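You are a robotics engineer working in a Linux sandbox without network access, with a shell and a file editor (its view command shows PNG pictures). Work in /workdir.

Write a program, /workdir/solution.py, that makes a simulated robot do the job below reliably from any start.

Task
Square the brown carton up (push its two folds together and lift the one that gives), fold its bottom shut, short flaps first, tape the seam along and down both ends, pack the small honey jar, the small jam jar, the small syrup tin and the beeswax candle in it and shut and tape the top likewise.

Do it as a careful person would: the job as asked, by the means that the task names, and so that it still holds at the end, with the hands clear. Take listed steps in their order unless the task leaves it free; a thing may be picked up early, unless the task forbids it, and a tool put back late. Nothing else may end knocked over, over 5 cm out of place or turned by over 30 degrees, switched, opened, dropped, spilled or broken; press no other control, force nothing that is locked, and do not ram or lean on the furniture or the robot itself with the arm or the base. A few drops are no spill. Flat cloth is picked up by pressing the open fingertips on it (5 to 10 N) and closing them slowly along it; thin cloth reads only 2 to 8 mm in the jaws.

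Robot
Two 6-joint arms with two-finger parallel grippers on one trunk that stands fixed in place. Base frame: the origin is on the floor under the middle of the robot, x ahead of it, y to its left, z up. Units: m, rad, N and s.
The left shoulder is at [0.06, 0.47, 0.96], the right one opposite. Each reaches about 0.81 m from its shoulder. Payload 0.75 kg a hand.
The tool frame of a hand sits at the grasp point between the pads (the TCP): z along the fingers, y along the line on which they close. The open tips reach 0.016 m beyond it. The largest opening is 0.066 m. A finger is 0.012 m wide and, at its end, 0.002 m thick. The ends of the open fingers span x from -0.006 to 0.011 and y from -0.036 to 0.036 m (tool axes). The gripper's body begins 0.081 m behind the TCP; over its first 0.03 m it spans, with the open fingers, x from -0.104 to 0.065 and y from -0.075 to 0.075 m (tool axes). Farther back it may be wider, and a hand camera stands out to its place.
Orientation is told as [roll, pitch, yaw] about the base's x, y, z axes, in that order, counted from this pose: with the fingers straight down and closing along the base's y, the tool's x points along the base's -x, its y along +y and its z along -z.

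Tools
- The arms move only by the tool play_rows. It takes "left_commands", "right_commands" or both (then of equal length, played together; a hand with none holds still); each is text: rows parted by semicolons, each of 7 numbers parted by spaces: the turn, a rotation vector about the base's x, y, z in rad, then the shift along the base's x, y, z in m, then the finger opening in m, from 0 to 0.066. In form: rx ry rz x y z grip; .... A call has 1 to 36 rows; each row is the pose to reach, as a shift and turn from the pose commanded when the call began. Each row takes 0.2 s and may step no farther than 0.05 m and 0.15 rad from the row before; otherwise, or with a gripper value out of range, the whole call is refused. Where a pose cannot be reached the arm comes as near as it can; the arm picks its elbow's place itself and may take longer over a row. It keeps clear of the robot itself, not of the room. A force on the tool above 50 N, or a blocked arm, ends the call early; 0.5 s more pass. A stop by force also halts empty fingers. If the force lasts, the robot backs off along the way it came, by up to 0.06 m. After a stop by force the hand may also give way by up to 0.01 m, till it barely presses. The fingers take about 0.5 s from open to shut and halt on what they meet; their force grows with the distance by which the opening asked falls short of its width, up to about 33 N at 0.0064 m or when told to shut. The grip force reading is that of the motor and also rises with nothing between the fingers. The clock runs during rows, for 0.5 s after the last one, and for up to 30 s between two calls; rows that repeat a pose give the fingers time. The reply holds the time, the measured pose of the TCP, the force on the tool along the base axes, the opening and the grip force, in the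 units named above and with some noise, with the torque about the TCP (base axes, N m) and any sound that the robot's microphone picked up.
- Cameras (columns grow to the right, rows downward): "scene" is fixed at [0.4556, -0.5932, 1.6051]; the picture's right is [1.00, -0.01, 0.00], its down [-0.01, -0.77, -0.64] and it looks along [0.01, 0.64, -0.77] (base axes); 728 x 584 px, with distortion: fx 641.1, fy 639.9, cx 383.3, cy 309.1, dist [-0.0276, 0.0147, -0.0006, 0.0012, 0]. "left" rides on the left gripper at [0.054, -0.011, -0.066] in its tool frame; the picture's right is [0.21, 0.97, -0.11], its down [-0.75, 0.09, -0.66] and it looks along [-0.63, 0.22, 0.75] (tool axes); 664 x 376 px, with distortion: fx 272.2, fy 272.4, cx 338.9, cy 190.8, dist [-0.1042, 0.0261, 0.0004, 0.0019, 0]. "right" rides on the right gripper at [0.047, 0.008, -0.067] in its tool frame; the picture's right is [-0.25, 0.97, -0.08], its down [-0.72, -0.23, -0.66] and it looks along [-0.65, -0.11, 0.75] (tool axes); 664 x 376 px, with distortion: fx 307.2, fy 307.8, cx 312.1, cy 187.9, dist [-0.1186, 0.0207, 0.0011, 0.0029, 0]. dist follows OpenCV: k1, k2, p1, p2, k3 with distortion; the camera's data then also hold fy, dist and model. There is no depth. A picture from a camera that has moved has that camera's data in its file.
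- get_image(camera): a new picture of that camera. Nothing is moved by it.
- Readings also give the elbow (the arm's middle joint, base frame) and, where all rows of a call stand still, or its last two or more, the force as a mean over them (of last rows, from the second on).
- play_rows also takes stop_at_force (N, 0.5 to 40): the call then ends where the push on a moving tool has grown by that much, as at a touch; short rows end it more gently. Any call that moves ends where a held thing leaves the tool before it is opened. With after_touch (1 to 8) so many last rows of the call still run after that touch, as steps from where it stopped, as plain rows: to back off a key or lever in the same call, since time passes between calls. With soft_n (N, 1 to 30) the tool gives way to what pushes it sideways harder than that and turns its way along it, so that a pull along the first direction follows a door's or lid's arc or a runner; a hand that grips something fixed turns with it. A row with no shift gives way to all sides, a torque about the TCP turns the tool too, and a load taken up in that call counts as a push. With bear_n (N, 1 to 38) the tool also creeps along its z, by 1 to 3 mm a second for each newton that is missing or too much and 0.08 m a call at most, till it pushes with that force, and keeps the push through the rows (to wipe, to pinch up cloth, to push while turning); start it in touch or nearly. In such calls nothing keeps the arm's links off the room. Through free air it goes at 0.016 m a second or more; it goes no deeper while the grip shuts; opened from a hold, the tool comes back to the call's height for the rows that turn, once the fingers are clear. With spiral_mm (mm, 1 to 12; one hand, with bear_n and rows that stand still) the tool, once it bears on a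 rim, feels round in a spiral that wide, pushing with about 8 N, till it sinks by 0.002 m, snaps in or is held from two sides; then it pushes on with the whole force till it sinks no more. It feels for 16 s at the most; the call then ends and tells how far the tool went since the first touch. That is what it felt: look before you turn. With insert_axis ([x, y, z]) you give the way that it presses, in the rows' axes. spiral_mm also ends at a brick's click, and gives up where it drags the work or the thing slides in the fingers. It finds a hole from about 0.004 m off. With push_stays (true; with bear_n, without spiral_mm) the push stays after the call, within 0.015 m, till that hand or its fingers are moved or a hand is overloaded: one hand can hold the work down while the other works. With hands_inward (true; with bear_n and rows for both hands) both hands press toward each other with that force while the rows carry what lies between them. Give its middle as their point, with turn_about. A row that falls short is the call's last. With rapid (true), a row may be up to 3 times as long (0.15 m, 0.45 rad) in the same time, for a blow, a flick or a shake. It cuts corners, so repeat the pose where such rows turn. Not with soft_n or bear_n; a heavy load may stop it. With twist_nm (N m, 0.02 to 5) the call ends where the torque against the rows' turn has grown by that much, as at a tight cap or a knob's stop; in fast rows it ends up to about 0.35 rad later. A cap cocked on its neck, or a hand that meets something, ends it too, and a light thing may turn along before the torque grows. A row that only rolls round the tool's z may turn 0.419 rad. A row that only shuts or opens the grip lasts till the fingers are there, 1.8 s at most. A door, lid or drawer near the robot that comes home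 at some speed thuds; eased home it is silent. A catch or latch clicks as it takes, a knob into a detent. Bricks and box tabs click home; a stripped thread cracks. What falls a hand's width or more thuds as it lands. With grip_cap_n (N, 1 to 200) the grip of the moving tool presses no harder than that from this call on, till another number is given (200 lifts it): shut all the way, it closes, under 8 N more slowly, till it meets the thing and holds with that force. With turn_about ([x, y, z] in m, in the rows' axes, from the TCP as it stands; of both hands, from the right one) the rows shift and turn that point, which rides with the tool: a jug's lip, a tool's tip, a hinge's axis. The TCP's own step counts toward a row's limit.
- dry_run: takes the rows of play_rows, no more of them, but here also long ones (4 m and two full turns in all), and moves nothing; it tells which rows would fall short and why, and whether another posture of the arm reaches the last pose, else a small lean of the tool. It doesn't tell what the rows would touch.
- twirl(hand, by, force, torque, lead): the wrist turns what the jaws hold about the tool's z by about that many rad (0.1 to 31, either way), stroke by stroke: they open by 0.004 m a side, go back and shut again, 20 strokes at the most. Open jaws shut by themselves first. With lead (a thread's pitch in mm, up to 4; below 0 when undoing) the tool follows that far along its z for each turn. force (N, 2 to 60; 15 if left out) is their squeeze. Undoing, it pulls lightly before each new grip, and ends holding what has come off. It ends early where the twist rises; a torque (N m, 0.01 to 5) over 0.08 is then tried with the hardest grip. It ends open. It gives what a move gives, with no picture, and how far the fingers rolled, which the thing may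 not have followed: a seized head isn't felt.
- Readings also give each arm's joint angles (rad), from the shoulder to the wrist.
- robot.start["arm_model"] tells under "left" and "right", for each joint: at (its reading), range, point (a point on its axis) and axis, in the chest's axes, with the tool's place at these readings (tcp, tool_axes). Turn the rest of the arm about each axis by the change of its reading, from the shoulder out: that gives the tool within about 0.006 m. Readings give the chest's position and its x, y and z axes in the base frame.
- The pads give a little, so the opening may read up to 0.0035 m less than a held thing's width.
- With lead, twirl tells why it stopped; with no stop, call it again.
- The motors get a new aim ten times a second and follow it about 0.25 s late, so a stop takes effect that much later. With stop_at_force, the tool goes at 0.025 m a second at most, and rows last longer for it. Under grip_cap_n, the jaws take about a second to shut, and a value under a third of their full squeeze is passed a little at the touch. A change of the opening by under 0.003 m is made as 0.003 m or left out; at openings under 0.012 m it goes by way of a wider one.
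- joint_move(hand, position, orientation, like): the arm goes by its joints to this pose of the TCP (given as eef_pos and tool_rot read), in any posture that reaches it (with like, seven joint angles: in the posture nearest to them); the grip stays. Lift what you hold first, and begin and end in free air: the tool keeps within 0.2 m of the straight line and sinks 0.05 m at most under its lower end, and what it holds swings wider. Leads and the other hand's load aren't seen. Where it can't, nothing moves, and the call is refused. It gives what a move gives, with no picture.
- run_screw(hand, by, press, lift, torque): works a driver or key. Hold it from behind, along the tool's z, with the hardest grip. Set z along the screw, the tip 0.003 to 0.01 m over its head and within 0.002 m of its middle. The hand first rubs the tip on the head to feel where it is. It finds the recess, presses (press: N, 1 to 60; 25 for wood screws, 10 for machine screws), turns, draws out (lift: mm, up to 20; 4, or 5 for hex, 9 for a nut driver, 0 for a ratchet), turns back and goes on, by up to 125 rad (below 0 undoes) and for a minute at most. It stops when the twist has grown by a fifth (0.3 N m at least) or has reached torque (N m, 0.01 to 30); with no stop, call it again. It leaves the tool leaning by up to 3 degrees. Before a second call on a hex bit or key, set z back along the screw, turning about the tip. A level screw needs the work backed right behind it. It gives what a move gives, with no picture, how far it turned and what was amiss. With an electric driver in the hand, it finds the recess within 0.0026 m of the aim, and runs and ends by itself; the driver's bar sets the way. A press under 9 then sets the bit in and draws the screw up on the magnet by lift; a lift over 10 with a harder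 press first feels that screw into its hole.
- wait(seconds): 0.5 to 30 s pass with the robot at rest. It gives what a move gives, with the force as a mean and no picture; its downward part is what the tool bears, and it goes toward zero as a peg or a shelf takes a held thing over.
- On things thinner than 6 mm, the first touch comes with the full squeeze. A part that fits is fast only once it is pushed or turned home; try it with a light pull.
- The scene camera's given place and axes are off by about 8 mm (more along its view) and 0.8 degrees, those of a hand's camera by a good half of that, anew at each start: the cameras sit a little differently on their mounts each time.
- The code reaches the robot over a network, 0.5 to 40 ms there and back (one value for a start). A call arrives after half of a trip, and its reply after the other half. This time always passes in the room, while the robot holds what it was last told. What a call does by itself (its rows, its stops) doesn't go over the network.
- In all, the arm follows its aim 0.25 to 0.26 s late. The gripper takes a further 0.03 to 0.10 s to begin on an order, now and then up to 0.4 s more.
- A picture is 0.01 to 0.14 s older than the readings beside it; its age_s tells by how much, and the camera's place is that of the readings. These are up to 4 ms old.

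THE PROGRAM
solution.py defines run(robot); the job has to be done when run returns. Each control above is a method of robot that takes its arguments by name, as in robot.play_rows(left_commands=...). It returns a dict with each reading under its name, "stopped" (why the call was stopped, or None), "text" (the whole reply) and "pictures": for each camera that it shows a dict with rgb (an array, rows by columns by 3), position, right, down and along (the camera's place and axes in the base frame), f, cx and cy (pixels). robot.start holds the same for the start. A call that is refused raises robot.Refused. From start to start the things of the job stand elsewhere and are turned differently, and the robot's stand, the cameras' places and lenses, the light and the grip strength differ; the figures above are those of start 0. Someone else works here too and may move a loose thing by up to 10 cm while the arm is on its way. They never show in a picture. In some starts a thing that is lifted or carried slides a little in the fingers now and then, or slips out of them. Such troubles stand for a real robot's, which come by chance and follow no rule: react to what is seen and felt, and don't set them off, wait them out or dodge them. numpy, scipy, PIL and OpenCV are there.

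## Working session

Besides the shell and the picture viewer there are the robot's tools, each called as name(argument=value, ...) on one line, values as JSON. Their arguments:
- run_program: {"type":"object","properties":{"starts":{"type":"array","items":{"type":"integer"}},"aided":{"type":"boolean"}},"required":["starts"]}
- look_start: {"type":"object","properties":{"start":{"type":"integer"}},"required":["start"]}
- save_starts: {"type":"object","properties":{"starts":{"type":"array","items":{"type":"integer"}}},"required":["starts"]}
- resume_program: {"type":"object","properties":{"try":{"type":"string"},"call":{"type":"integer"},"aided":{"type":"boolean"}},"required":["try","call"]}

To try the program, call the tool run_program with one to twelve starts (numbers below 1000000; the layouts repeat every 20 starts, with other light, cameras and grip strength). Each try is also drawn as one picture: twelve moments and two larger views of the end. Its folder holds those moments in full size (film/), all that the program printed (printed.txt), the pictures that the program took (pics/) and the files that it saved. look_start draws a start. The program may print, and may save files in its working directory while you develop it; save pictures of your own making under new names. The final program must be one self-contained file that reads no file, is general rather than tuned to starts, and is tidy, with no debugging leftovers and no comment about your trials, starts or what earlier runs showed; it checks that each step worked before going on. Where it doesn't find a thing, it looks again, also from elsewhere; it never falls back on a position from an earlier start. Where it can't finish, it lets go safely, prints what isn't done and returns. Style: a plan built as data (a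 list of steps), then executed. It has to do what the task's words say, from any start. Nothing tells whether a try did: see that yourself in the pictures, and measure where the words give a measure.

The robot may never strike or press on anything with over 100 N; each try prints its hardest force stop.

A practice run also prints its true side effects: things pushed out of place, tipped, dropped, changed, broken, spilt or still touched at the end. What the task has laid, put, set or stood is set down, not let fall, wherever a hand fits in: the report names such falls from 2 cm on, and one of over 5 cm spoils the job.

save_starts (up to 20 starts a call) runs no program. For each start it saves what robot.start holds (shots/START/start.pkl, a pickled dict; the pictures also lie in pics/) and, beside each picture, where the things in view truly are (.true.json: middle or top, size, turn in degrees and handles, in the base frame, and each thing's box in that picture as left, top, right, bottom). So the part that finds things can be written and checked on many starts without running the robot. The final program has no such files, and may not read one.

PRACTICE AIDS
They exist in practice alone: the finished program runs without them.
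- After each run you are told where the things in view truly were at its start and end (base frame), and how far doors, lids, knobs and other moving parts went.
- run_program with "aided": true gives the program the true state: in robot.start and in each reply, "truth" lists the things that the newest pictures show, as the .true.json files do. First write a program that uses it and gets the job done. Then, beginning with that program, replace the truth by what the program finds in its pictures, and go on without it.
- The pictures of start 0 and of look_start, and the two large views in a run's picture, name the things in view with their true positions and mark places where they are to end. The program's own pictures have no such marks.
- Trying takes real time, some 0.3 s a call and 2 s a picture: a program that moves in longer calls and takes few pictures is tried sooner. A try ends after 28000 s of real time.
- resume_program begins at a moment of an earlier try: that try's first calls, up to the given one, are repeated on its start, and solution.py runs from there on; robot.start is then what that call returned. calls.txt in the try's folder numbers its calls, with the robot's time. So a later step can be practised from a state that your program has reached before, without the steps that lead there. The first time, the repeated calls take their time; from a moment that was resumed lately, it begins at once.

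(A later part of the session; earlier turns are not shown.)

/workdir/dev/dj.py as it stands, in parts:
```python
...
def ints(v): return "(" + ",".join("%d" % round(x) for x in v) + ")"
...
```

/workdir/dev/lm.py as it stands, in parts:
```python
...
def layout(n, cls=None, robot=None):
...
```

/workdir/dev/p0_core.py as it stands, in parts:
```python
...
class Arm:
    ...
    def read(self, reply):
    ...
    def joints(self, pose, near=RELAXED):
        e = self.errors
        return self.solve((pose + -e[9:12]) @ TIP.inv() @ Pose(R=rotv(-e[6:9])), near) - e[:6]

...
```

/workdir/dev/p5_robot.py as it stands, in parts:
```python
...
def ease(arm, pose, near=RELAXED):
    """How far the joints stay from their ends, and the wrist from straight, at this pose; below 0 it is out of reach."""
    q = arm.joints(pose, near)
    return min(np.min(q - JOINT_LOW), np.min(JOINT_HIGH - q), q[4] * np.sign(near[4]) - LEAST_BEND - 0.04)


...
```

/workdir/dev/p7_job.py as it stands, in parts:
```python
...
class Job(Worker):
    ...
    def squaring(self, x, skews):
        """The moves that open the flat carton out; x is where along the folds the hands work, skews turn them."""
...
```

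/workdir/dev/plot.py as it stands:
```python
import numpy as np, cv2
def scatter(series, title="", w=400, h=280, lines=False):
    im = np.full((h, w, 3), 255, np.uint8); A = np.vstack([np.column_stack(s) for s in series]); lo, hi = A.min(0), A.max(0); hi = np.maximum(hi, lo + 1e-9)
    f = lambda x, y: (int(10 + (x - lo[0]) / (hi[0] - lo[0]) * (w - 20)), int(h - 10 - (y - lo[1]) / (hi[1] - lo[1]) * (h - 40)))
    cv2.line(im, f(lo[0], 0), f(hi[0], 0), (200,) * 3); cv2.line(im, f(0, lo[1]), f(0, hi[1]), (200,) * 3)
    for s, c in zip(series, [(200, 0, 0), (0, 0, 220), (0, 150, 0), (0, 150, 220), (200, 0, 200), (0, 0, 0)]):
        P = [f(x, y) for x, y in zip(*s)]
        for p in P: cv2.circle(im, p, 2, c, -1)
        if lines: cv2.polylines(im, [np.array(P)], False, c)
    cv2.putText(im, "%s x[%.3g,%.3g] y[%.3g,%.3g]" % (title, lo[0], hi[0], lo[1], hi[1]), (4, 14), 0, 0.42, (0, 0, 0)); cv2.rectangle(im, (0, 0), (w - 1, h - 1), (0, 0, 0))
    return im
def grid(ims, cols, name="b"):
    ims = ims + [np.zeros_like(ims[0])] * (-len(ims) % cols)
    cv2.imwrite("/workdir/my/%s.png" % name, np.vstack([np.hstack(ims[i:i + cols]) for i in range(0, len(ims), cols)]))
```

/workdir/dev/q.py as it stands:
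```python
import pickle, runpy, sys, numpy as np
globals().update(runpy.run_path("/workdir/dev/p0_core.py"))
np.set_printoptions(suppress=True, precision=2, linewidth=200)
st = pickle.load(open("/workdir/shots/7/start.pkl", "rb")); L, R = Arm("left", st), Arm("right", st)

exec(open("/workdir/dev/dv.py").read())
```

```bash
cd /workdir/dev && cat p2_flat.py w.py lm.py nt
```

```text
def cardness(tones):
    """How much the tones look like card that faces up, from 0 to 1."""
    off = (tones - CARD_TONE) / vec(0.035, 0.04, 0.25)
    return np.exp(-0.5 * np.sum(off * off, axis=-1) ** 2)


def greyness(tones):
    """Whether the tones may be the robot's own."""
    return np.hypot(tones[..., 0], tones[..., 1]) < 0.15


def lattice(*axes):
    return np.stack(np.meshgrid(*axes, indexing="ij"), -1)


def adjust(unknowns, misses, rounds=2):
    """Robust least squares, in place. Unknowns are (values, expected values, spreads); misses count in their spreads."""
    for _ in range(rounds):
        base, slopes = misses(), []
        for values, _, spreads in unknowns:
            for i, spread in enumerate(spreads):
                values[i] += spread * 1e-3
                slopes.append((misses() - base) * 1e3)
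                values[i] -= spread * 1e-3
        slopes = np.array(slopes)
        weighted = slopes / (1 + (2 * base) ** 2)
        drift = np.concatenate([(values - expected) / spreads for values, expected, spreads in unknowns])
        steps = np.linalg.solve(weighted @ slopes.T + np.eye(len(drift)), -weighted @ base - drift)
        for values, _, spreads in unknowns:
            values += steps[:len(values)] * spreads
            steps = steps[len(values):]


# ---------------------------------------------------------------- the flat carton, and calibration on it

TABLE_GUESS = 0.74
ARM_SPREAD = np.r_[np.radians([1, 0.5, 0.5, 3, 2, 2, 0.5, 0.5, 0.5]), 0.003, 0.003, 0.003]
HAND_CAMERA_SPREAD = np.r_[0.003, 0.003, 0.006, [rad(0.3)] * 3]
SCENE_CAMERA_SPREAD = np.r_[0.005, 0.005, 0.01, [rad(0.5)] * 3]


def flat_outline():
    """Points on the upper edges of the flat carton and the ways out from them, in the frame of its lowest wall."""
    edges = [((-0.045, -0.29), (0.045, -0.29), -Y), ((-0.045, 0.12), (0.045, 0.12), Y)]
    for s in (-1, 1):
        edges += [((0.137 * s, -0.28), (0.137 * s, -0.06), X * s), ((0.1333 * s, -0.04), (0.1333 * s, 0.11), X * s),
                  ((0.06 * s, -0.288), (0.128 * s, -0.288), -Y), ((0.06 * s, 0.118), (0.125 * s, 0.118), Y),
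                  ((0.06 * s, -0.052), (0.128 * s, -0.052), Y)]
    points = [(x, y, np.interp(y, (-0.29, -0.051, -0.049, 0.12), (0.0131, 0.0134, 0.013, 0.0077)), *out)
              for a, b, out in edges for x, y in np.linspace(a, b, round(norm(np.subtract(a, b)) / 0.012) + 1)]
    return np.hsplit(np.array(points), 2)


def table_frame(place):
    x, y, z, yaw = place
    return Pose((x, y, z), rotv(Z * yaw))


def across(view, points, along, out):
    """Pixels of edge points, and unit steps in the picture across the edge toward its outside."""
    pose = view.pose
    pixels = view.project(points, pose)
    run = view.project(points + along * 1e-4, pose) - pixels
    normals = run[:, ::-1] * (1, -1) / (np.linalg.norm(run, axis=1, keepdims=True) + 1e-12)
    outward = np.sum((view.project(points + out * 1e-4, pose) - pixels) * normals, axis=1, keepdims=True)
    return pixels, normals * np.sign(outward)


def learn_cast(camera, views):
    """The card is the one large patch of even light brown ahead of the robot; its tone tells the camera's cast."""
    grid = lattice(np.arange(0.25, 0.65, 0.01), np.arange(-0.3, 0.3, 0.01), [TABLE_GUESS]).reshape(-1, 3)
    samples = []
    for view in views:
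        pixels = view.project(grid)
        samples.append(view.tones(pixels[view.holds(pixels)]) + camera.cast - CARD_TONE)
    samples = np.vstack(samples)
    samples = samples[np.all(np.abs(samples) < (0.17, 0.15, 0.3), axis=1)]
    if len(samples) < 100:
        return False
    scaled = samples / (0.012, 0.012, 0.12)
    crowd = max((np.sum((scaled - trial) ** 2, axis=1) < 1 for trial in scaled[::len(scaled) // 100]), key=np.sum)
    camera.cast = samples[crowd].mean(axis=0)
    return crowd.sum() > 80


def rough_flat(views):
    """Slides and turns the flat carton's rectangle over a map of where the pictures show card."""
    cell = 0.01
    grid = lattice(np.arange(0.1, 0.85, cell), np.arange(-0.55, 0.55, cell), [TABLE_GUESS + 0.01])[:, :, 0]
    card, seen = np.zeros(grid.shape[:2]), np.zeros(grid.shape[:2])
    for view in views:
        pixels = view.project(grid)
        tones = view.tones(pixels)
        shown = view.holds(pixels) & ~greyness(tones)
        card += shown * cardness(tones)
        seen += shown
    votes = (card - 0.4 * seen) / (seen + 1)
    window = lattice(np.arange(-26, 27) * cell, np.arange(-26, 27) * cell, [0])[:, :, 0]
    best = (-1, None)
    for yaw in range(-88, 90, 4):
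        inside = np.all(np.abs(window @ spin(Z, yaw)) < (0.135, 0.205, 1), axis=-1)
        score = cv2.filter2D(votes, -1, inside / inside.sum(), borderType=cv2.BORDER_CONSTANT)
        if score.max() > best[0]:
            middle = grid[np.unravel_index(score.argmax(), score.shape)]
            best = (score.max(), np.r_[middle + spin(Z, yaw) @ vec(0, 0.085, -0.01), rad(yaw)])
    return best


def flat_edges(view, frame, reach):
    """Where the card ends in the picture, within reach of each point of the outline."""
    points, out = flat_outline()
    world, out = frame @ points, out @ frame.R.T
    pixels, normals = across(view, world, np.cross(out, Z), out)
    scale = np.sum((view.project(world + out * 1e-3) - pixels) * normals, axis=1) / 1e-3
    offsets = np.linspace(-1, 1, 61) * (reach * scale + 5)[:, None]
    line = pixels[:, None] + offsets[..., None] * normals[:, None]
    tones = view.tones(line)
    card = cardness(tones) * view.holds(line)
    end = np.cumsum(card - 0.5, axis=1).argmax(axis=1)
    rough = line[np.arange(len(line)), end]
    close = rough[:, None] + np.arange(-3.5, 3.6, 0.25)[:, None] * normals[:, None]
    light = np.exp(view.tones(close)[..., 2])
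    drop = light[:, :-4] - light[:, 4:]
    found = close[np.arange(len(line)), drop.argmax(axis=1) + 2]
    beyond = found[:, None] + vec(3, 5, 8)[:, None] * normals[:, None]
    good = (view.holds(pixels) & view.holds(beyond).all(axis=1) & (end > 5) & (end < 58) & (drop.max(axis=1) > 0.04)
            & (cardness(view.tones(found - 4 * normals)) > 0.5) & ~greyness(view.tones(beyond)).any(axis=1) & (scale > 250))
    if reach > 0.008:
        good &= np.abs(points[:, 1] + 0.052) > 1e-4
    cut_face = np.sum((view.project(world - Z * 0.004) - pixels) * normals, axis=1).clip(0)
    return points[good], found[good], (normals / np.hypot(1.5 + reach * scale / 2, cut_face)[:, None])[good]


def calibrate(views, place, reaches=(0.06, 0.04, 0.02, 0.01, 0.005, 0.002, 0.0, 0.0)):
    """Fits the arms' and cameras' errors and the flat carton's place to its outline in all the views."""
    unknowns = [(place, np.r_[place[:2], TABLE_GUESS, place[3]], vec(0.1, 0.1, 0.01, 0.5))]
    for camera in dict.fromkeys(view.camera for view in views):
        unknowns.append((camera.errors, 0, HAND_CAMERA_SPREAD if camera.arm else SCENE_CAMERA_SPREAD))
        if camera.arm:
            unknowns.append((camera.arm.errors, 0, ARM_SPREAD))

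    def misses():
        frame = table_frame(place)
        return np.concatenate([np.sum((view.project(frame @ points) - found) * weights, axis=1)
                               for view, (points, found, weights) in zip(views, edges)])

    for reach in reaches:
        edges = [flat_edges(view, table_frame(place), reach) for view in views]
        adjust(unknowns, misses)
    return edges, misses()
"""offline: loads all parts + harness; looks(run_dir) rebuilds the views"""
import glob as _g, os as _o, sys
for _f in sorted(_g.glob("/workdir/dev/p[0-9]_*.py")) + ["/workdir/dev/dj.py"]: exec(compile(open(_f).read(), _f, "exec"))
from plot import grid
def rdir(run, n=""): return sorted(_g.glob(f"/workdir/runs/{run:03d}_*{n}"))[0]
class State: pass
def state(blob):
    j = object.__new__(globals().get("Job", Worker)); j.__dict__.update(loads(blob)); return j
def looks(d, j=None, tags=None):
    """views of a run, tied to the cameras of state j (default: last mark)"""
    j = j or state(list(records(d + "/marks.pkl"))[-1]["state"]); cams = {c.name: c for c in j.cameras.values()}; out = []
    files = [f for f in sorted(_g.glob(d + "/pics/*.png"), key=lambda f: int(_o.path.basename(f).split("_")[0]))]; R = list(records(d + "/looks.pkl")); files = files[-len(R):]
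    for r, f in zip(R, files):
        if r["cam"] not in cams or (tags and r["tag"] not in tags): continue
        assert r["cam"] in f
        then = state(r["state"]); c = cams[r["cam"]]
        if c.arm: a = getattr(then, c.name); keep = c.arm.reading, c.arm.q; c.arm.reading, c.arm.q = a.reading, a.q
        v = View(c, dict(r["pic"], rgb=cv2.imread(f)[..., ::-1].copy())); v.then, v.T, v.tag, v.n, v.fresh = then, r["T"], r["tag"], r["n"], r["fresh"]; out.append(v)
        if c.arm: c.arm.reading, c.arm.q = keep
    return j, out
def draw(v, P=(), col=(0, 255, 0), im=None, s=1, px=False):
    if im is None: im = cv2.resize(v.rgb[..., ::-1], None, fx=s, fy=s, interpolation=cv2.INTER_CUBIC if s > 1 else cv2.INTER_AREA)
    if len(P):
        for u in (P if px else v.project(np.reshape(P, (-1, 3)))):
            if v.holds(u): cv2.circle(im, tuple((((u + .5) * s - .5) * 16).astype(int)), 16, col, -1, cv2.LINE_AA, 4)
    return im
def patch(v, im, c, r=0.05, size=100):
    k = r * v.focus[0] / (v.pose.inv() @ c)[2]; u = v.project(c); h = size / 2
    return cv2.warpAffine(im, np.array([[k / h, 0, u[0] - k], [0, k / h, u[1] - k]]), (size, size), flags=cv2.WARP_INVERSE_MAP | cv2.INTER_LINEAR)
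"""offline job on a true layout"""
exec(open("/workdir/dev/w.py").read())
LAY = pickle.load(open("/workdir/dev/lay.pkl", "rb"))
EDGE = {0: (334, -30, 9), 1: (245, -51, -2), 2: (212, -60, -6), 3: (281, 7, 13), 4: (236, -8, 8), 5: (243, -116, -9), 6: (280, 11, 10), 7: (222, -71, -1), 8: (286, -35, -4), 9: (238, -55, -7), 14: (250, -50, 0), 16: (250, -50, 0)}
def layout(n, cls=None, robot=None):
    r = robot or State(); r.start = pickle.load(open(f"/workdir/shots/{n}/start.pkl", "rb")); j = (cls or Job)(r); T = LAY[n]; F = flat_frame(T); j.level = z = F.p[2]
    j.flat.place = np.r_[F.p, rad(heading(F.R[:, 0]))]
    for th in (*j.items, j.gun):
        t = [t for k, t in T.items() if th.name in k][0]; th.place = np.r_[t["centre"][:2], z, rad(t["yaw"])]
    t = T.get("carton leaflet", dict(centre=[0.84, 0, 0], yaw=-69) if n == 0 else dict(centre=[0.8, 0, 0], yaw=-90)); j.leaflet.place = np.r_[(np.array(t["centre"]) - spin(Z, t["yaw"] + 90) @ X * 0.103)[:2], z, rad(t["yaw"] + 90)]
    if n in EDGE: x, y, a = EDGE[n]; j.table = Solid(Pose((x / 1e3, y / 1e3, z - 0.4), spin(Z, a)) @ Pose(X * 0.35), (0.35, 0.6, 0.4))
    else: j.table = state(list(records(rdir(53, 100 + n) + "/marks.pkl"))[-1]["state"]).table; j.table.pose.p[2] = z - 0.4
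    g = lattice(np.arange(0.14, 0.92, 0.015), np.arange(-0.78, 0.78, 0.015), [z]).reshape(-1, 3); j.spots = g[(j.table.distance(g - Z * 0.1) < -0.055)]
    return j
#!/bin/bash
# nt RUN FROM [starts]: notes after the mark FROM
r=$(printf %03d $1); f=$2; shift; shift
for d in $(if [ $# -gt 0 ]; then for s in "$@"; do ls -d /workdir/runs/${r}_*t$s; done; else ls -d /workdir/runs/${r}_*; fi); do echo "== $(basename $d)"; if [ "$f" = "-" ]; then cut -c1-170 $d/notes.txt; else sed -n "/MARK $f/,\$p" $d/notes.txt | cut -c1-170; fi; done
```

```bash
cd /workdir/dev && cat t2.py; cat gun.py; ./nt 60 parked 5 8; ls /workdir/runs | tail -12; ls
```

```text
exec(open("lm.py").read())
j=layout(7); L,R=j.arms; W=j.workplace(128,-0.07); C=Carton(np.r_[W.p,rad(38)]); F=C.frame
for base in (0,180):
  for tilt in (40,50,60):
    for fw in (0.03,0.04):
      out=[]
      for psi,d in ((15,0.042),(45,0.045),(75,0.05)):
        s=1 if base==0 else -1
        P=Pose((0.085-d,0.1218-fw,SHORT_HINGE+0.003),aim(-90,tilt,base+psi))@Pose(Y*s*OPEN/2)
        o=P@(Y*s*OPEN/2); beta=max(0,deg(math.atan2(0.0885-o[0]+0.002,o[2]-HALF_HEIGHT))); C.flaps[:]=np.radians([beta,90,45*(psi>70),90])
        B=hand_balls(F@P,OPEN); S=C.solids(); g=np.array([[s_.distance(b[:3])-b[3] for s_ in S] for b in B]); g[[0,4]]=1; g[(slice(0,4) if s>0 else slice(4,8)),4]=1
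        k=np.unravel_index(g[8:].argmin(),g[8:].shape)
        out.append("b%2.0f h%2.0f fing%3.0f hand%3.0f%s ease%.2f"%(beta,(o[2]-HALF_HEIGHT)*1000,g[:8].min()*1000,g[8:].min()*1000,ints(k),ease(L,F@P)))
      print(base,tilt,fw," | ".join(out))
ROLLER = vec(0.1415, -0.0505, 0)
def grab(b, tilt=10, at=-0.062):
    L, R = b.arms
    b.move({R: [(Pose((0.45, -0.45, 0.95), aim(-30, 0)), OPEN)]}, by_joints=True); b.pic("right"); b.move({R: [OPEN]})
    g = tdict(b.reply).get("red tape gun", dict(centre=[0.522, -0.478, 0.77], yaw=-63)); G = Pose(g["centre"], spin(Z, g["yaw"]))
    H = Pose((at, -0.0168 - 0.004, 0), aim(0, tilt, 180)) @ TIP
    b.move({R: [(G @ H + Z * 0.07, 0.05)]}, by_joints=True); b.move({R: [G @ H + Z * 0.058]})
    b.move({R: [R.goal + Z * -0.058]}); b.move({R: [0.0] * 4}); print("width", R.width)
    held = R.pose.inv() @ G
    b.keep["held"] = (held.p, held.R); b.keep["G"] = (G.p, G.R)
    b.move({R: [R.goal + Z * 0.15]}, step=0.02)
    return held
def gunsay(b, tag):
    R = b.right; G = R.pose @ Pose(*b.keep["held"]); g = tdict(b.reply).get("red tape gun")
    s = ""
    if g: s = "slip c%s h%s" % (ints(G.inv() @ g["centre"] * 1000), ints((G.inv() @ g["handles"][0] - vec(-.094, -.0168, 0)) * 1000) if "handles" in g else "")
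    print(tag, "roller", ints(b.F.inv() @ (G @ ROLLER) * 1000), "e", ints((G @ ROLLER - R.goal @ Pose(*b.keep["held"]) @ ROLLER) @ b.F.R * 1000), "F", ints(R.force @ b.F.R), s, " ".join(w for w in angles(b.reply, b.F).split() if w[:2] not in ("lb", "rb", "lw", "rw", "t9")))
def nose(travel, lean):
    """gun axes: nose down, going along the azimuth travel, handle leading by lean"""
    return spin(Z, travel) @ spin(Y, lean) @ np.column_stack([-Z, -X, Y])
def regrip(b):
    """correct held by the truth (translation only)"""
    R = b.right; held = Pose(*b.keep["held"]); g = tdict(b.reply).get("red tape gun")
    G = R.pose @ held; dc = G.inv() @ g["centre"]; dh = G.inv() @ g["handles"][0] - vec(-.094, -.0168, 0)
    if norm(dc) > 0.04: return held
    w = np.cross(X, (dc - dh)) / 0.094
    held = held @ Pose(dc, rotv(w)); b.keep["held"] = (held.p, held.R); print("regrip", ints(dc * 1000), ints(np.degrees(w)))
    return held
== 060_start5
MARK parked call 82 t=120.7
down L(-1,128,1) e(-1,1,-2) F(14,-3,-6) R(2,-267,28) e(0,-1,-2) F(-3,-1,-4) lw=2
touch L(-1,121,3) e(0,1,-1) F(-6,2,2) R(1,-261,30) e(1,-1,0) F(-5,-4,4) lw=2
touch L(1,121,5) e(3,6,-1) F(-11,7,3) R(1,-261,30) e(1,-3,-1) F(-7,-7,2) lw=2
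touch L(2,123,4) e(16,39,-10) F(-9,25,4) R(1,-258,32) e(5,-16,-6) F(-5,-27,4) lw=2
crack L(3,120,8) e(14,39,-12) F(-3,24,-5) R(3,-247,92) e(8,-17,-4) F(-2,-24,0) lw=25
lift L(1,123,3) e(3,14,-9) F(13,3,-7) R(0,-187,163) e(3,-3,2) F(0,-5,-3) lw=55
radius 0.17287538581901063
erect L(1,127,1) e(1,2,0) F(-1,1,8) R(6,-76,192) e(6,-1,14) F(-5,-11,10) lw=98
give way L(0,271,105) e(0,1,-3) F(-11,-3,5) R(5,-73,192) e(5,2,13) F(0,-5,9) lw=98
overbend L(0,272,107) e(0,2,-1) F(-11,-2,6) R(0,-100,227) e(0,0,-4) F(8,9,0) lw=68
go round L(0,141,96) e(0,1,-2) F(-11,1,6) R(1,-241,110) e(1,-1,0) F(-4,-1,5) lw=66
right L(0,141,96) e(0,1,-2) F(-10,2,7) R(1,-116,98) e(1,-1,-2) F(-3,-5,5) lw=72
clamp L(6,139,97) e(6,14,-1) F(-8,12,5) R(6,-107,98) e(6,-6,-2) F(-5,-15,6) lw=86
raise L(5,139,192) e(5,14,-8) F(12,9,-7) R(5,-106,198) e(5,-5,-4) F(6,-6,-7) lw=84
turned L(9,114,135) e(-1,1,1) F(-6,5,4) R(10,-115,136) e(0,-2,2) F(-5,-4,4) lw=66
free lw=66
MARK square_up call 109 t=167.5
guess (20,-8,0) yaw-24 sh0/-23 fl(0,0,0,0)/(0,0,0,0) dz-1
s60 L(1,76,76) e(1,1,-1) F(-3,10,-2) R(0,-78,77) e(0,-2,0) F(1,-2,4) lb=2 lw=36 rb=2
s90 L(0,67,50) e(0,0,0) F(-1,10,-1) R(0,-69,49) e(0,-2,0) F(-2,-3,4) lw=30
s120 L(2,66,47) e(2,-7,26) F(1,1,21) R(5,-65,48) e(5,8,26) F(6,0,28) ft=-3 lb=2 lw=28 rb=2
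turn L(0,66,47) e(0,-7,25) F(1,10,13) R(2,-55,46) e(2,18,24) F(-17,8,15) ft=12 lt=-9 lw=24 rb=2
s150 L(3,79,46) e(3,-12,46) F(1,-12,20) R(-1,-91,1) e(-1,1,0) F(-8,1,5) lb=3 lt=-9 lw=39
rel lw=37
MARK fold_short_flaps call 122 t=195.0
guess (-10,-31,0) yaw-49 sh0/-36 fl(0,85,0,85)/(-1,1,-1,1) dz-1
MARK inspect call 127 t=200.0
== 060_start8
MARK parked call 71 t=101.3
down L(0,127,2) e(1,0,-1) F(-4,1,4) R(1,-266,29) e(0,0,-1) F(-1,-1,-6) lw=2
touch L(0,122,2) e(1,2,-1) F(-10,5,5) R(1,-262,29) e(1,-2,0) F(-4,-5,6) lw=2
touch L(0,122,2) e(3,6,-2) F(-11,7,4) R(0,-261,29) e(1,-4,-1) F(-8,-9,4) lw=2
touch L(0,124,2) e(15,34,-7) F(-11,26,5) R(5,-259,32) e(10,-19,-6) F(-5,-29,4) lw=3
crack L(2,121,7) e(13,33,-8) F(4,23,-7) R(4,-248,90) e(11,-20,-5) F(-3,-26,2) lw=24
lift L(0,125,2) e(2,13,-7) F(7,4,-6) R(0,-188,161) e(4,-3,2) F(-6,-11,3) lw=55
radius 0.1734042802010328
erect L(0,126,1) e(0,1,0) F(0,2,7) R(8,-78,191) e(8,-3,13) F(-5,-14,10) lw=98
give way L(1,270,106) e(1,0,-2) F(-7,-3,5) R(8,-76,191) e(8,0,13) F(-2,-6,8) lw=99
overbend L(1,270,107) e(1,0,-1) F(-5,-3,4) R(1,-99,227) e(1,1,-4) F(7,10,-1) lw=67
go round L(-2,141,94) e(-2,1,-4) F(-6,1,5) R(1,-241,109) e(1,-1,-1) F(-5,-2,6) lw=65
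right L(-1,141,94) e(-1,1,-4) F(-6,1,5) R(2,-117,96) e(2,-2,-4) F(-5,-7,5) lw=72
clamp L(6,139,95) e(6,14,-3) F(-10,13,6) R(9,-109,96) e(9,-8,-4) F(-5,-19,7) lw=85
raise L(7,140,192) e(7,15,-8) F(10,11,-8) R(7,-107,195) e(7,-6,-7) F(8,-5,-6) lw=85
turned L(11,115,133) e(1,2,-1) F(-9,5,4) R(10,-114,136) e(0,-1,2) F(-7,-5,3) lw=66
free lw=66
MARK square_up call 98 t=148.7
guess (25,-11,0) yaw-25 sh0/-24 fl(0,0,0,0)/(0,0,0,0) dz-1
s60 L(1,77,77) e(1,1,1) F(-2,11,-2) R(0,-79,77) e(0,-3,0) F(-2,-2,3) lw=36 rb=2
s90 L(1,68,50) e(1,1,0) F(-1,11,2) R(0,-69,49) e(0,-2,-1) F(0,-2,7) lw=30
s120 L(3,65,49) e(3,-8,28) F(2,3,22) R(5,-65,48) e(5,8,26) F(5,0,28) ft=-4 lw=28
turn L(-4,65,49) e(-4,-8,27) F(0,16,14) R(0,-74,20) e(0,-1,-2) F(-16,3,-1) kt=-5 fb=-4 ft=-4 lb=5 lw=19
s150 L(-3,80,44) e(-3,-12,44) F(1,-9,22) R(0,-92,-3) e(0,-1,-3) F(3,0,4) fb=-3 ft=-4 lb=4 lt=-2 lw=23
rel lw=36
MARK fold_short_flaps call 111 t=177.1
guess (9,-35,0) yaw-46 sh0/-37 fl(0,85,0,85)/(0,1,-1,1) dz-1
MARK inspect call 116 t=182.2
054_start7
055_start1
055_start2
056_start1
057_start7
058_start1
059_start1
059_start2
059_start4
060_start4
060_start5
060_start8
a3.py
a4.py
a5.py
a6.py
b1.py
b2.py
b3.py
b4.py
b5.py
b6.py
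b7.py
b8.py
b9.py
base.py
c1.py
c2.py
c3.py
cam.py
cn
dj.py
dv.py
e1.py
e10.py
e11.py
e12.py
e13.py
e14.py
e15.py
e16.py
e17.py
e18.py
e19.py
e2.py
e20.py
e21.py
e22.py
e23.py
e24.py
e25.py
e26.py
e27.py
e3.py
e30.py
e31.py
e4.py
e5.py
e6.py
e7.py
e8.py
e9.py
f1.py
gun.py
js
lay.pkl
lay.py
lay20.py
lm.py
mj.py
mj_extra.py
mk
mkd
mkx
mock.py
mont.py
mp
nt
p0_core.py
p1_sight.py
p2_flat.py
p3_things.py
p4_carton.py
p5_robot.py
p6_work.py
p7_job.py
plot.py
q.py
sl.py
sv.py
t1.py
t2.py
v.py
w.py
x1.py
```

```bash
cd /workdir/dev && sed -e 's/45\*(psi>70)/0/' -e 's/for tilt in (40,50,60)/for tilt in (35,40)/' -e 's/((15,0.042),(45,0.045),(75,0.05))/((15,0.042),(45,0.05),(60,0.05),(75,0.05))/' t2.py > t3.py && python3 t3.py
```

```text
0 35 0.03 b 0 h 9 fing 10 hand  2(2,4) ease0.38 | b19 h26 fing 10 hand  7(2,4) ease0.42 | b35 h32 fing  3 hand  9(1,4) ease0.44 | b47 h36 fing -5 hand 18(1,4) ease0.45
0 35 0.04 b 0 h 9 fing 10 hand -6(2,4) ease0.40 | b19 h26 fing 10 hand  3(1,4) ease0.44 | b35 h32 fing -5 hand  1(1,4) ease0.46 | b47 h36 fing -9 hand 13(1,4) ease0.47
0 40 0.03 b 0 h10 fing  9 hand  8(2,4) ease0.24 | b17 h29 fing  8 hand  4(2,4) ease0.28 | b32 h36 fing  8 hand 14(1,4) ease0.29 | b44 h40 fing  1 hand 18(1,4) ease0.30
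0 40 0.04 b 0 h10 fing  9 hand -1(2,4) ease0.25 | b17 h29 fing  8 hand  3(2,4) ease0.30 | b32 h36 fing  3 hand  4(1,4) ease0.31 | b44 h40 fing -4 hand 10(1,4) ease0.32
180 35 0.03 b 0 h 9 fing 10 hand  2(1,4) ease0.22 | b19 h26 fing 10 hand  7(1,4) ease0.41 | b35 h32 fing  3 hand  9(2,4) ease0.43 | b47 h36 fing -5 hand 18(2,4) ease0.44
180 35 0.04 b 0 h 9 fing 10 hand -6(1,4) ease0.21 | b19 h26 fing 10 hand  3(2,4) ease0.43 | b35 h32 fing -5 hand  1(2,4) ease0.45 | b47 h36 fing -9 hand 13(2,4) ease0.46
180 40 0.03 b 0 h10 fing  9 hand  8(6,4) ease0.22 | b17 h29 fing  8 hand  4(1,4) ease0.27 | b32 h36 fing  8 hand 14(2,4) ease0.29 | b44 h40 fing  1 hand 18(2,4) ease0.30
180 40 0.04 b 0 h10 fing  9 hand -1(1,4) ease0.24 | b17 h29 fing  8 hand  3(1,4) ease0.28 | b32 h36 fing  3 hand  4(2,4) ease0.30 | b44 h40 fing -4 hand 10(2,4) ease0.32
```

```bash
cd /workdir/dev && cat e26.py | head -70; grep -n "def longs" -A22 e2[0-5].py e1[6-9].py | tail -30; cat mkx
```

```text
def run(robot):
    b = Dev(robot); L, R = b.arms
    C = b.F; ey = C.R[:, 1]; S = dict(held=regrip(b), C=C)
    def sync():
        S["held"] = regrip(b); c = tdict(b.reply).get("brown carton")
        if c: S["C"] = C @ Pose((0, (C.inv() @ c["centre"])[1], 0))
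    G = lambda y, z, lean, x=0.0: S["C"] @ Pose((x, y, z), nose(90, lean)) @ Pose(-ROLLER) @ S["held"].inv()
    P = lambda y, z, lean, f: R.pressing(G(y, z, lean), f, S["held"] @ ROLLER)
    def E(side, a, lean, f):
        n = vec(0, side * math.sin(rad(a)), math.cos(rad(a))); return P(side * 0.124 + n[1] * 0.012, n[2] * 0.012, lean, -f * (C.R @ n))
    H = lambda y, z: C @ Pose((0.003, y, z), aim(-90, 45, 0))
    K = lambda y, z, x=0.02: C @ Pose((x, y, z), aim(-125, 55, 0))
    b.move({L: [L.pressing(H(0.02, 0.004), -Z * 22)]}, step=0.01); b.say("hold", [L]); sync()
    b.move({R: [G(-0.15, -0.05, -35)]})
    for f in (2, 4, 6, 8, 10, 12):
        b.move({R: [P(-0.136, -0.05, -35, ey * f)]}, step=0.01); gunsay(b, "f%d" % f)
        if "heard" in b.reply["text"]: break
    for z in (-0.035, -0.02, -0.01, 0): b.move({R: [P(-0.136, z, -35, ey * 4)]}, step=0.005); gunsay(b, "up")
    for a in (60, 30, 0): b.move({R: [E(-1, a, -35 + (90 - a) * 0.2, 5)]}, step=0.008); gunsay(b, "edge")
    for y in (-0.11, -0.095, -0.08, -0.065, -0.05, -0.035): b.move({R: [P(y, 0.012, -10, -Z * 6)]}, step=0.008); gunsay(b, "top")
    b.move({L: [H(0.02, 0.004), H(0.03, 0.04), C @ Pose((0.15, 0.1, 0.06), aim(-120, 50, 0))]}); b.say("free", [])
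    b.move({R: [P(0.03, 0.012, 0, -Z * 6), P(0.09, 0.012, 20, -Z * 6)]}, step=0.008); gunsay(b, "top"); b.pic("scene", "right")
    b.move({L: [(K(-0.04, 0.04, 0.15), 0.0), K(-0.04, 0.03), K(-0.04, 0.004), L.pressing(K(-0.04, 0.004), -Z * 22)]}); b.say("hold", [L]); sync(); b.pic("scene"); b.mark("hold")
    for y in (0.11, 0.124): b.move({R: [P(y, 0.012, 30, -Z * 6)]}, step=0.008); gunsay(b, "top")
    for a in (30, 60, 90): b.move({R: [E(1, a, 30 + a * 0.39, 5)]}, step=0.008); gunsay(b, "edge")
    for z in (-0.01, -0.02, -0.035, -0.05): b.move({R: [P(0.136, z, 65, -ey * 4)]}, step=0.005); gunsay(b, "down")
    b.mark("down")
    b.move({R: [G(0.16, -0.05, 60), G(0.17, -0.04, 30)]}, step=0.01); gunsay(b, "cut")
    b.move({R: [G(0.17, 0.06, 30, -0.02)]}, step=0.01); gunsay(b, "cut")
    b.move({L: [K(-0.04, 0.004), K(-0.04, 0.04), K(0.0, 0.04, 0.15)]})
    b.move({R: [G(0.0, 0.08, 0, -0.08)]}, step=0.02); gunsay(b, "cut")
    b.move({L: [C @ Pose((0.15, 0.22, 0.04), aim(-130, 60, 0)), (C @ Pose((0.12, 0.24, -0.02), aim(-130, 60, 0)), OPEN)]}); b.pic("scene", "left", "right"); b.mark("end")
#!/bin/bash
# mkx file.py : dev solution = parts + harness + experiment file
cd /workdir/dev; cat p[0-9]_*.py dj.py "$@" > ../solution.py; python3 -m py_compile ../solution.py; date
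```

```bash
cd /workdir/dev && mkdir -p old && mv a?.py b?.py e*.py f1.py old/ && cat > t4.py <<'E'
exec(open("lm.py").read())
for n in (4,):
    j=layout(n); print(j.flat.place)
    for sk in (0,12,-12,24,-24):
        b=j.squaring(0,(0,sk,0))
        print(sk,[(k,ints([100*min(ease(j.right,p[0] if isinstance(p,tuple) else p) for p in v[j.right] if not isinstance(p,float))])) for k,v in b.items() if j.right in v])
    print([j.right.joints(p).round(2) for p in j.squaring(0,(0,0,0))["overbend"][j.right][3:4]])
E
python3 t4.py
```

```text
[ 0.471  0.139  0.744 -0.04 ]
0 [('ready', '(51)'), ('down', '(48)'), ('touch', '(48)'), ('crack', '(51)'), ('lift', '(60)'), ('erect', '(13)'), ('overbend', '(-12)'), ('go round', '(34)'), ('right', '(18)'), ('clamp', '(16)'), ('raise', '(40)')]
12 [('ready', '(52)'), ('down', '(48)'), ('touch', '(47)'), ('crack', '(50)'), ('lift', '(55)'), ('erect', '(-12)'), ('overbend', '(-12)'), ('go round', '(34)'), ('right', '(18)'), ('clamp', '(16)'), ('raise', '(40)')]
-12 [('ready', '(36)'), ('down', '(33)'), ('touch', '(33)'), ('crack', '(36)'), ('lift', '(54)'), ('erect', '(30)'), ('overbend', '(-12)'), ('go round', '(34)'), ('right', '(18)'), ('clamp', '(16)'), ('raise', '(40)')]
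24 [('ready', '(47)'), ('down', '(43)'), ('touch', '(42)'), ('crack', '(45)'), ('lift', '(48)'), ('erect', '(-12)'), ('overbend', '(-12)'), ('go round', '(34)'), ('right', '(18)'), ('clamp', '(16)'), ('raise', '(40)')]
-24 [('ready', '(22)'), ('down', '(19)'), ('touch', '(19)'), ('crack', '(22)'), ('lift', '(42)'), ('erect', '(35)'), ('overbend', '(-12)'), ('go round', '(34)'), ('right', '(18)'), ('clamp', '(16)'), ('raise', '(40)')]
[array([0.89, 1.2 , 0.21, 0.34, 1.28, 0.91])]
```

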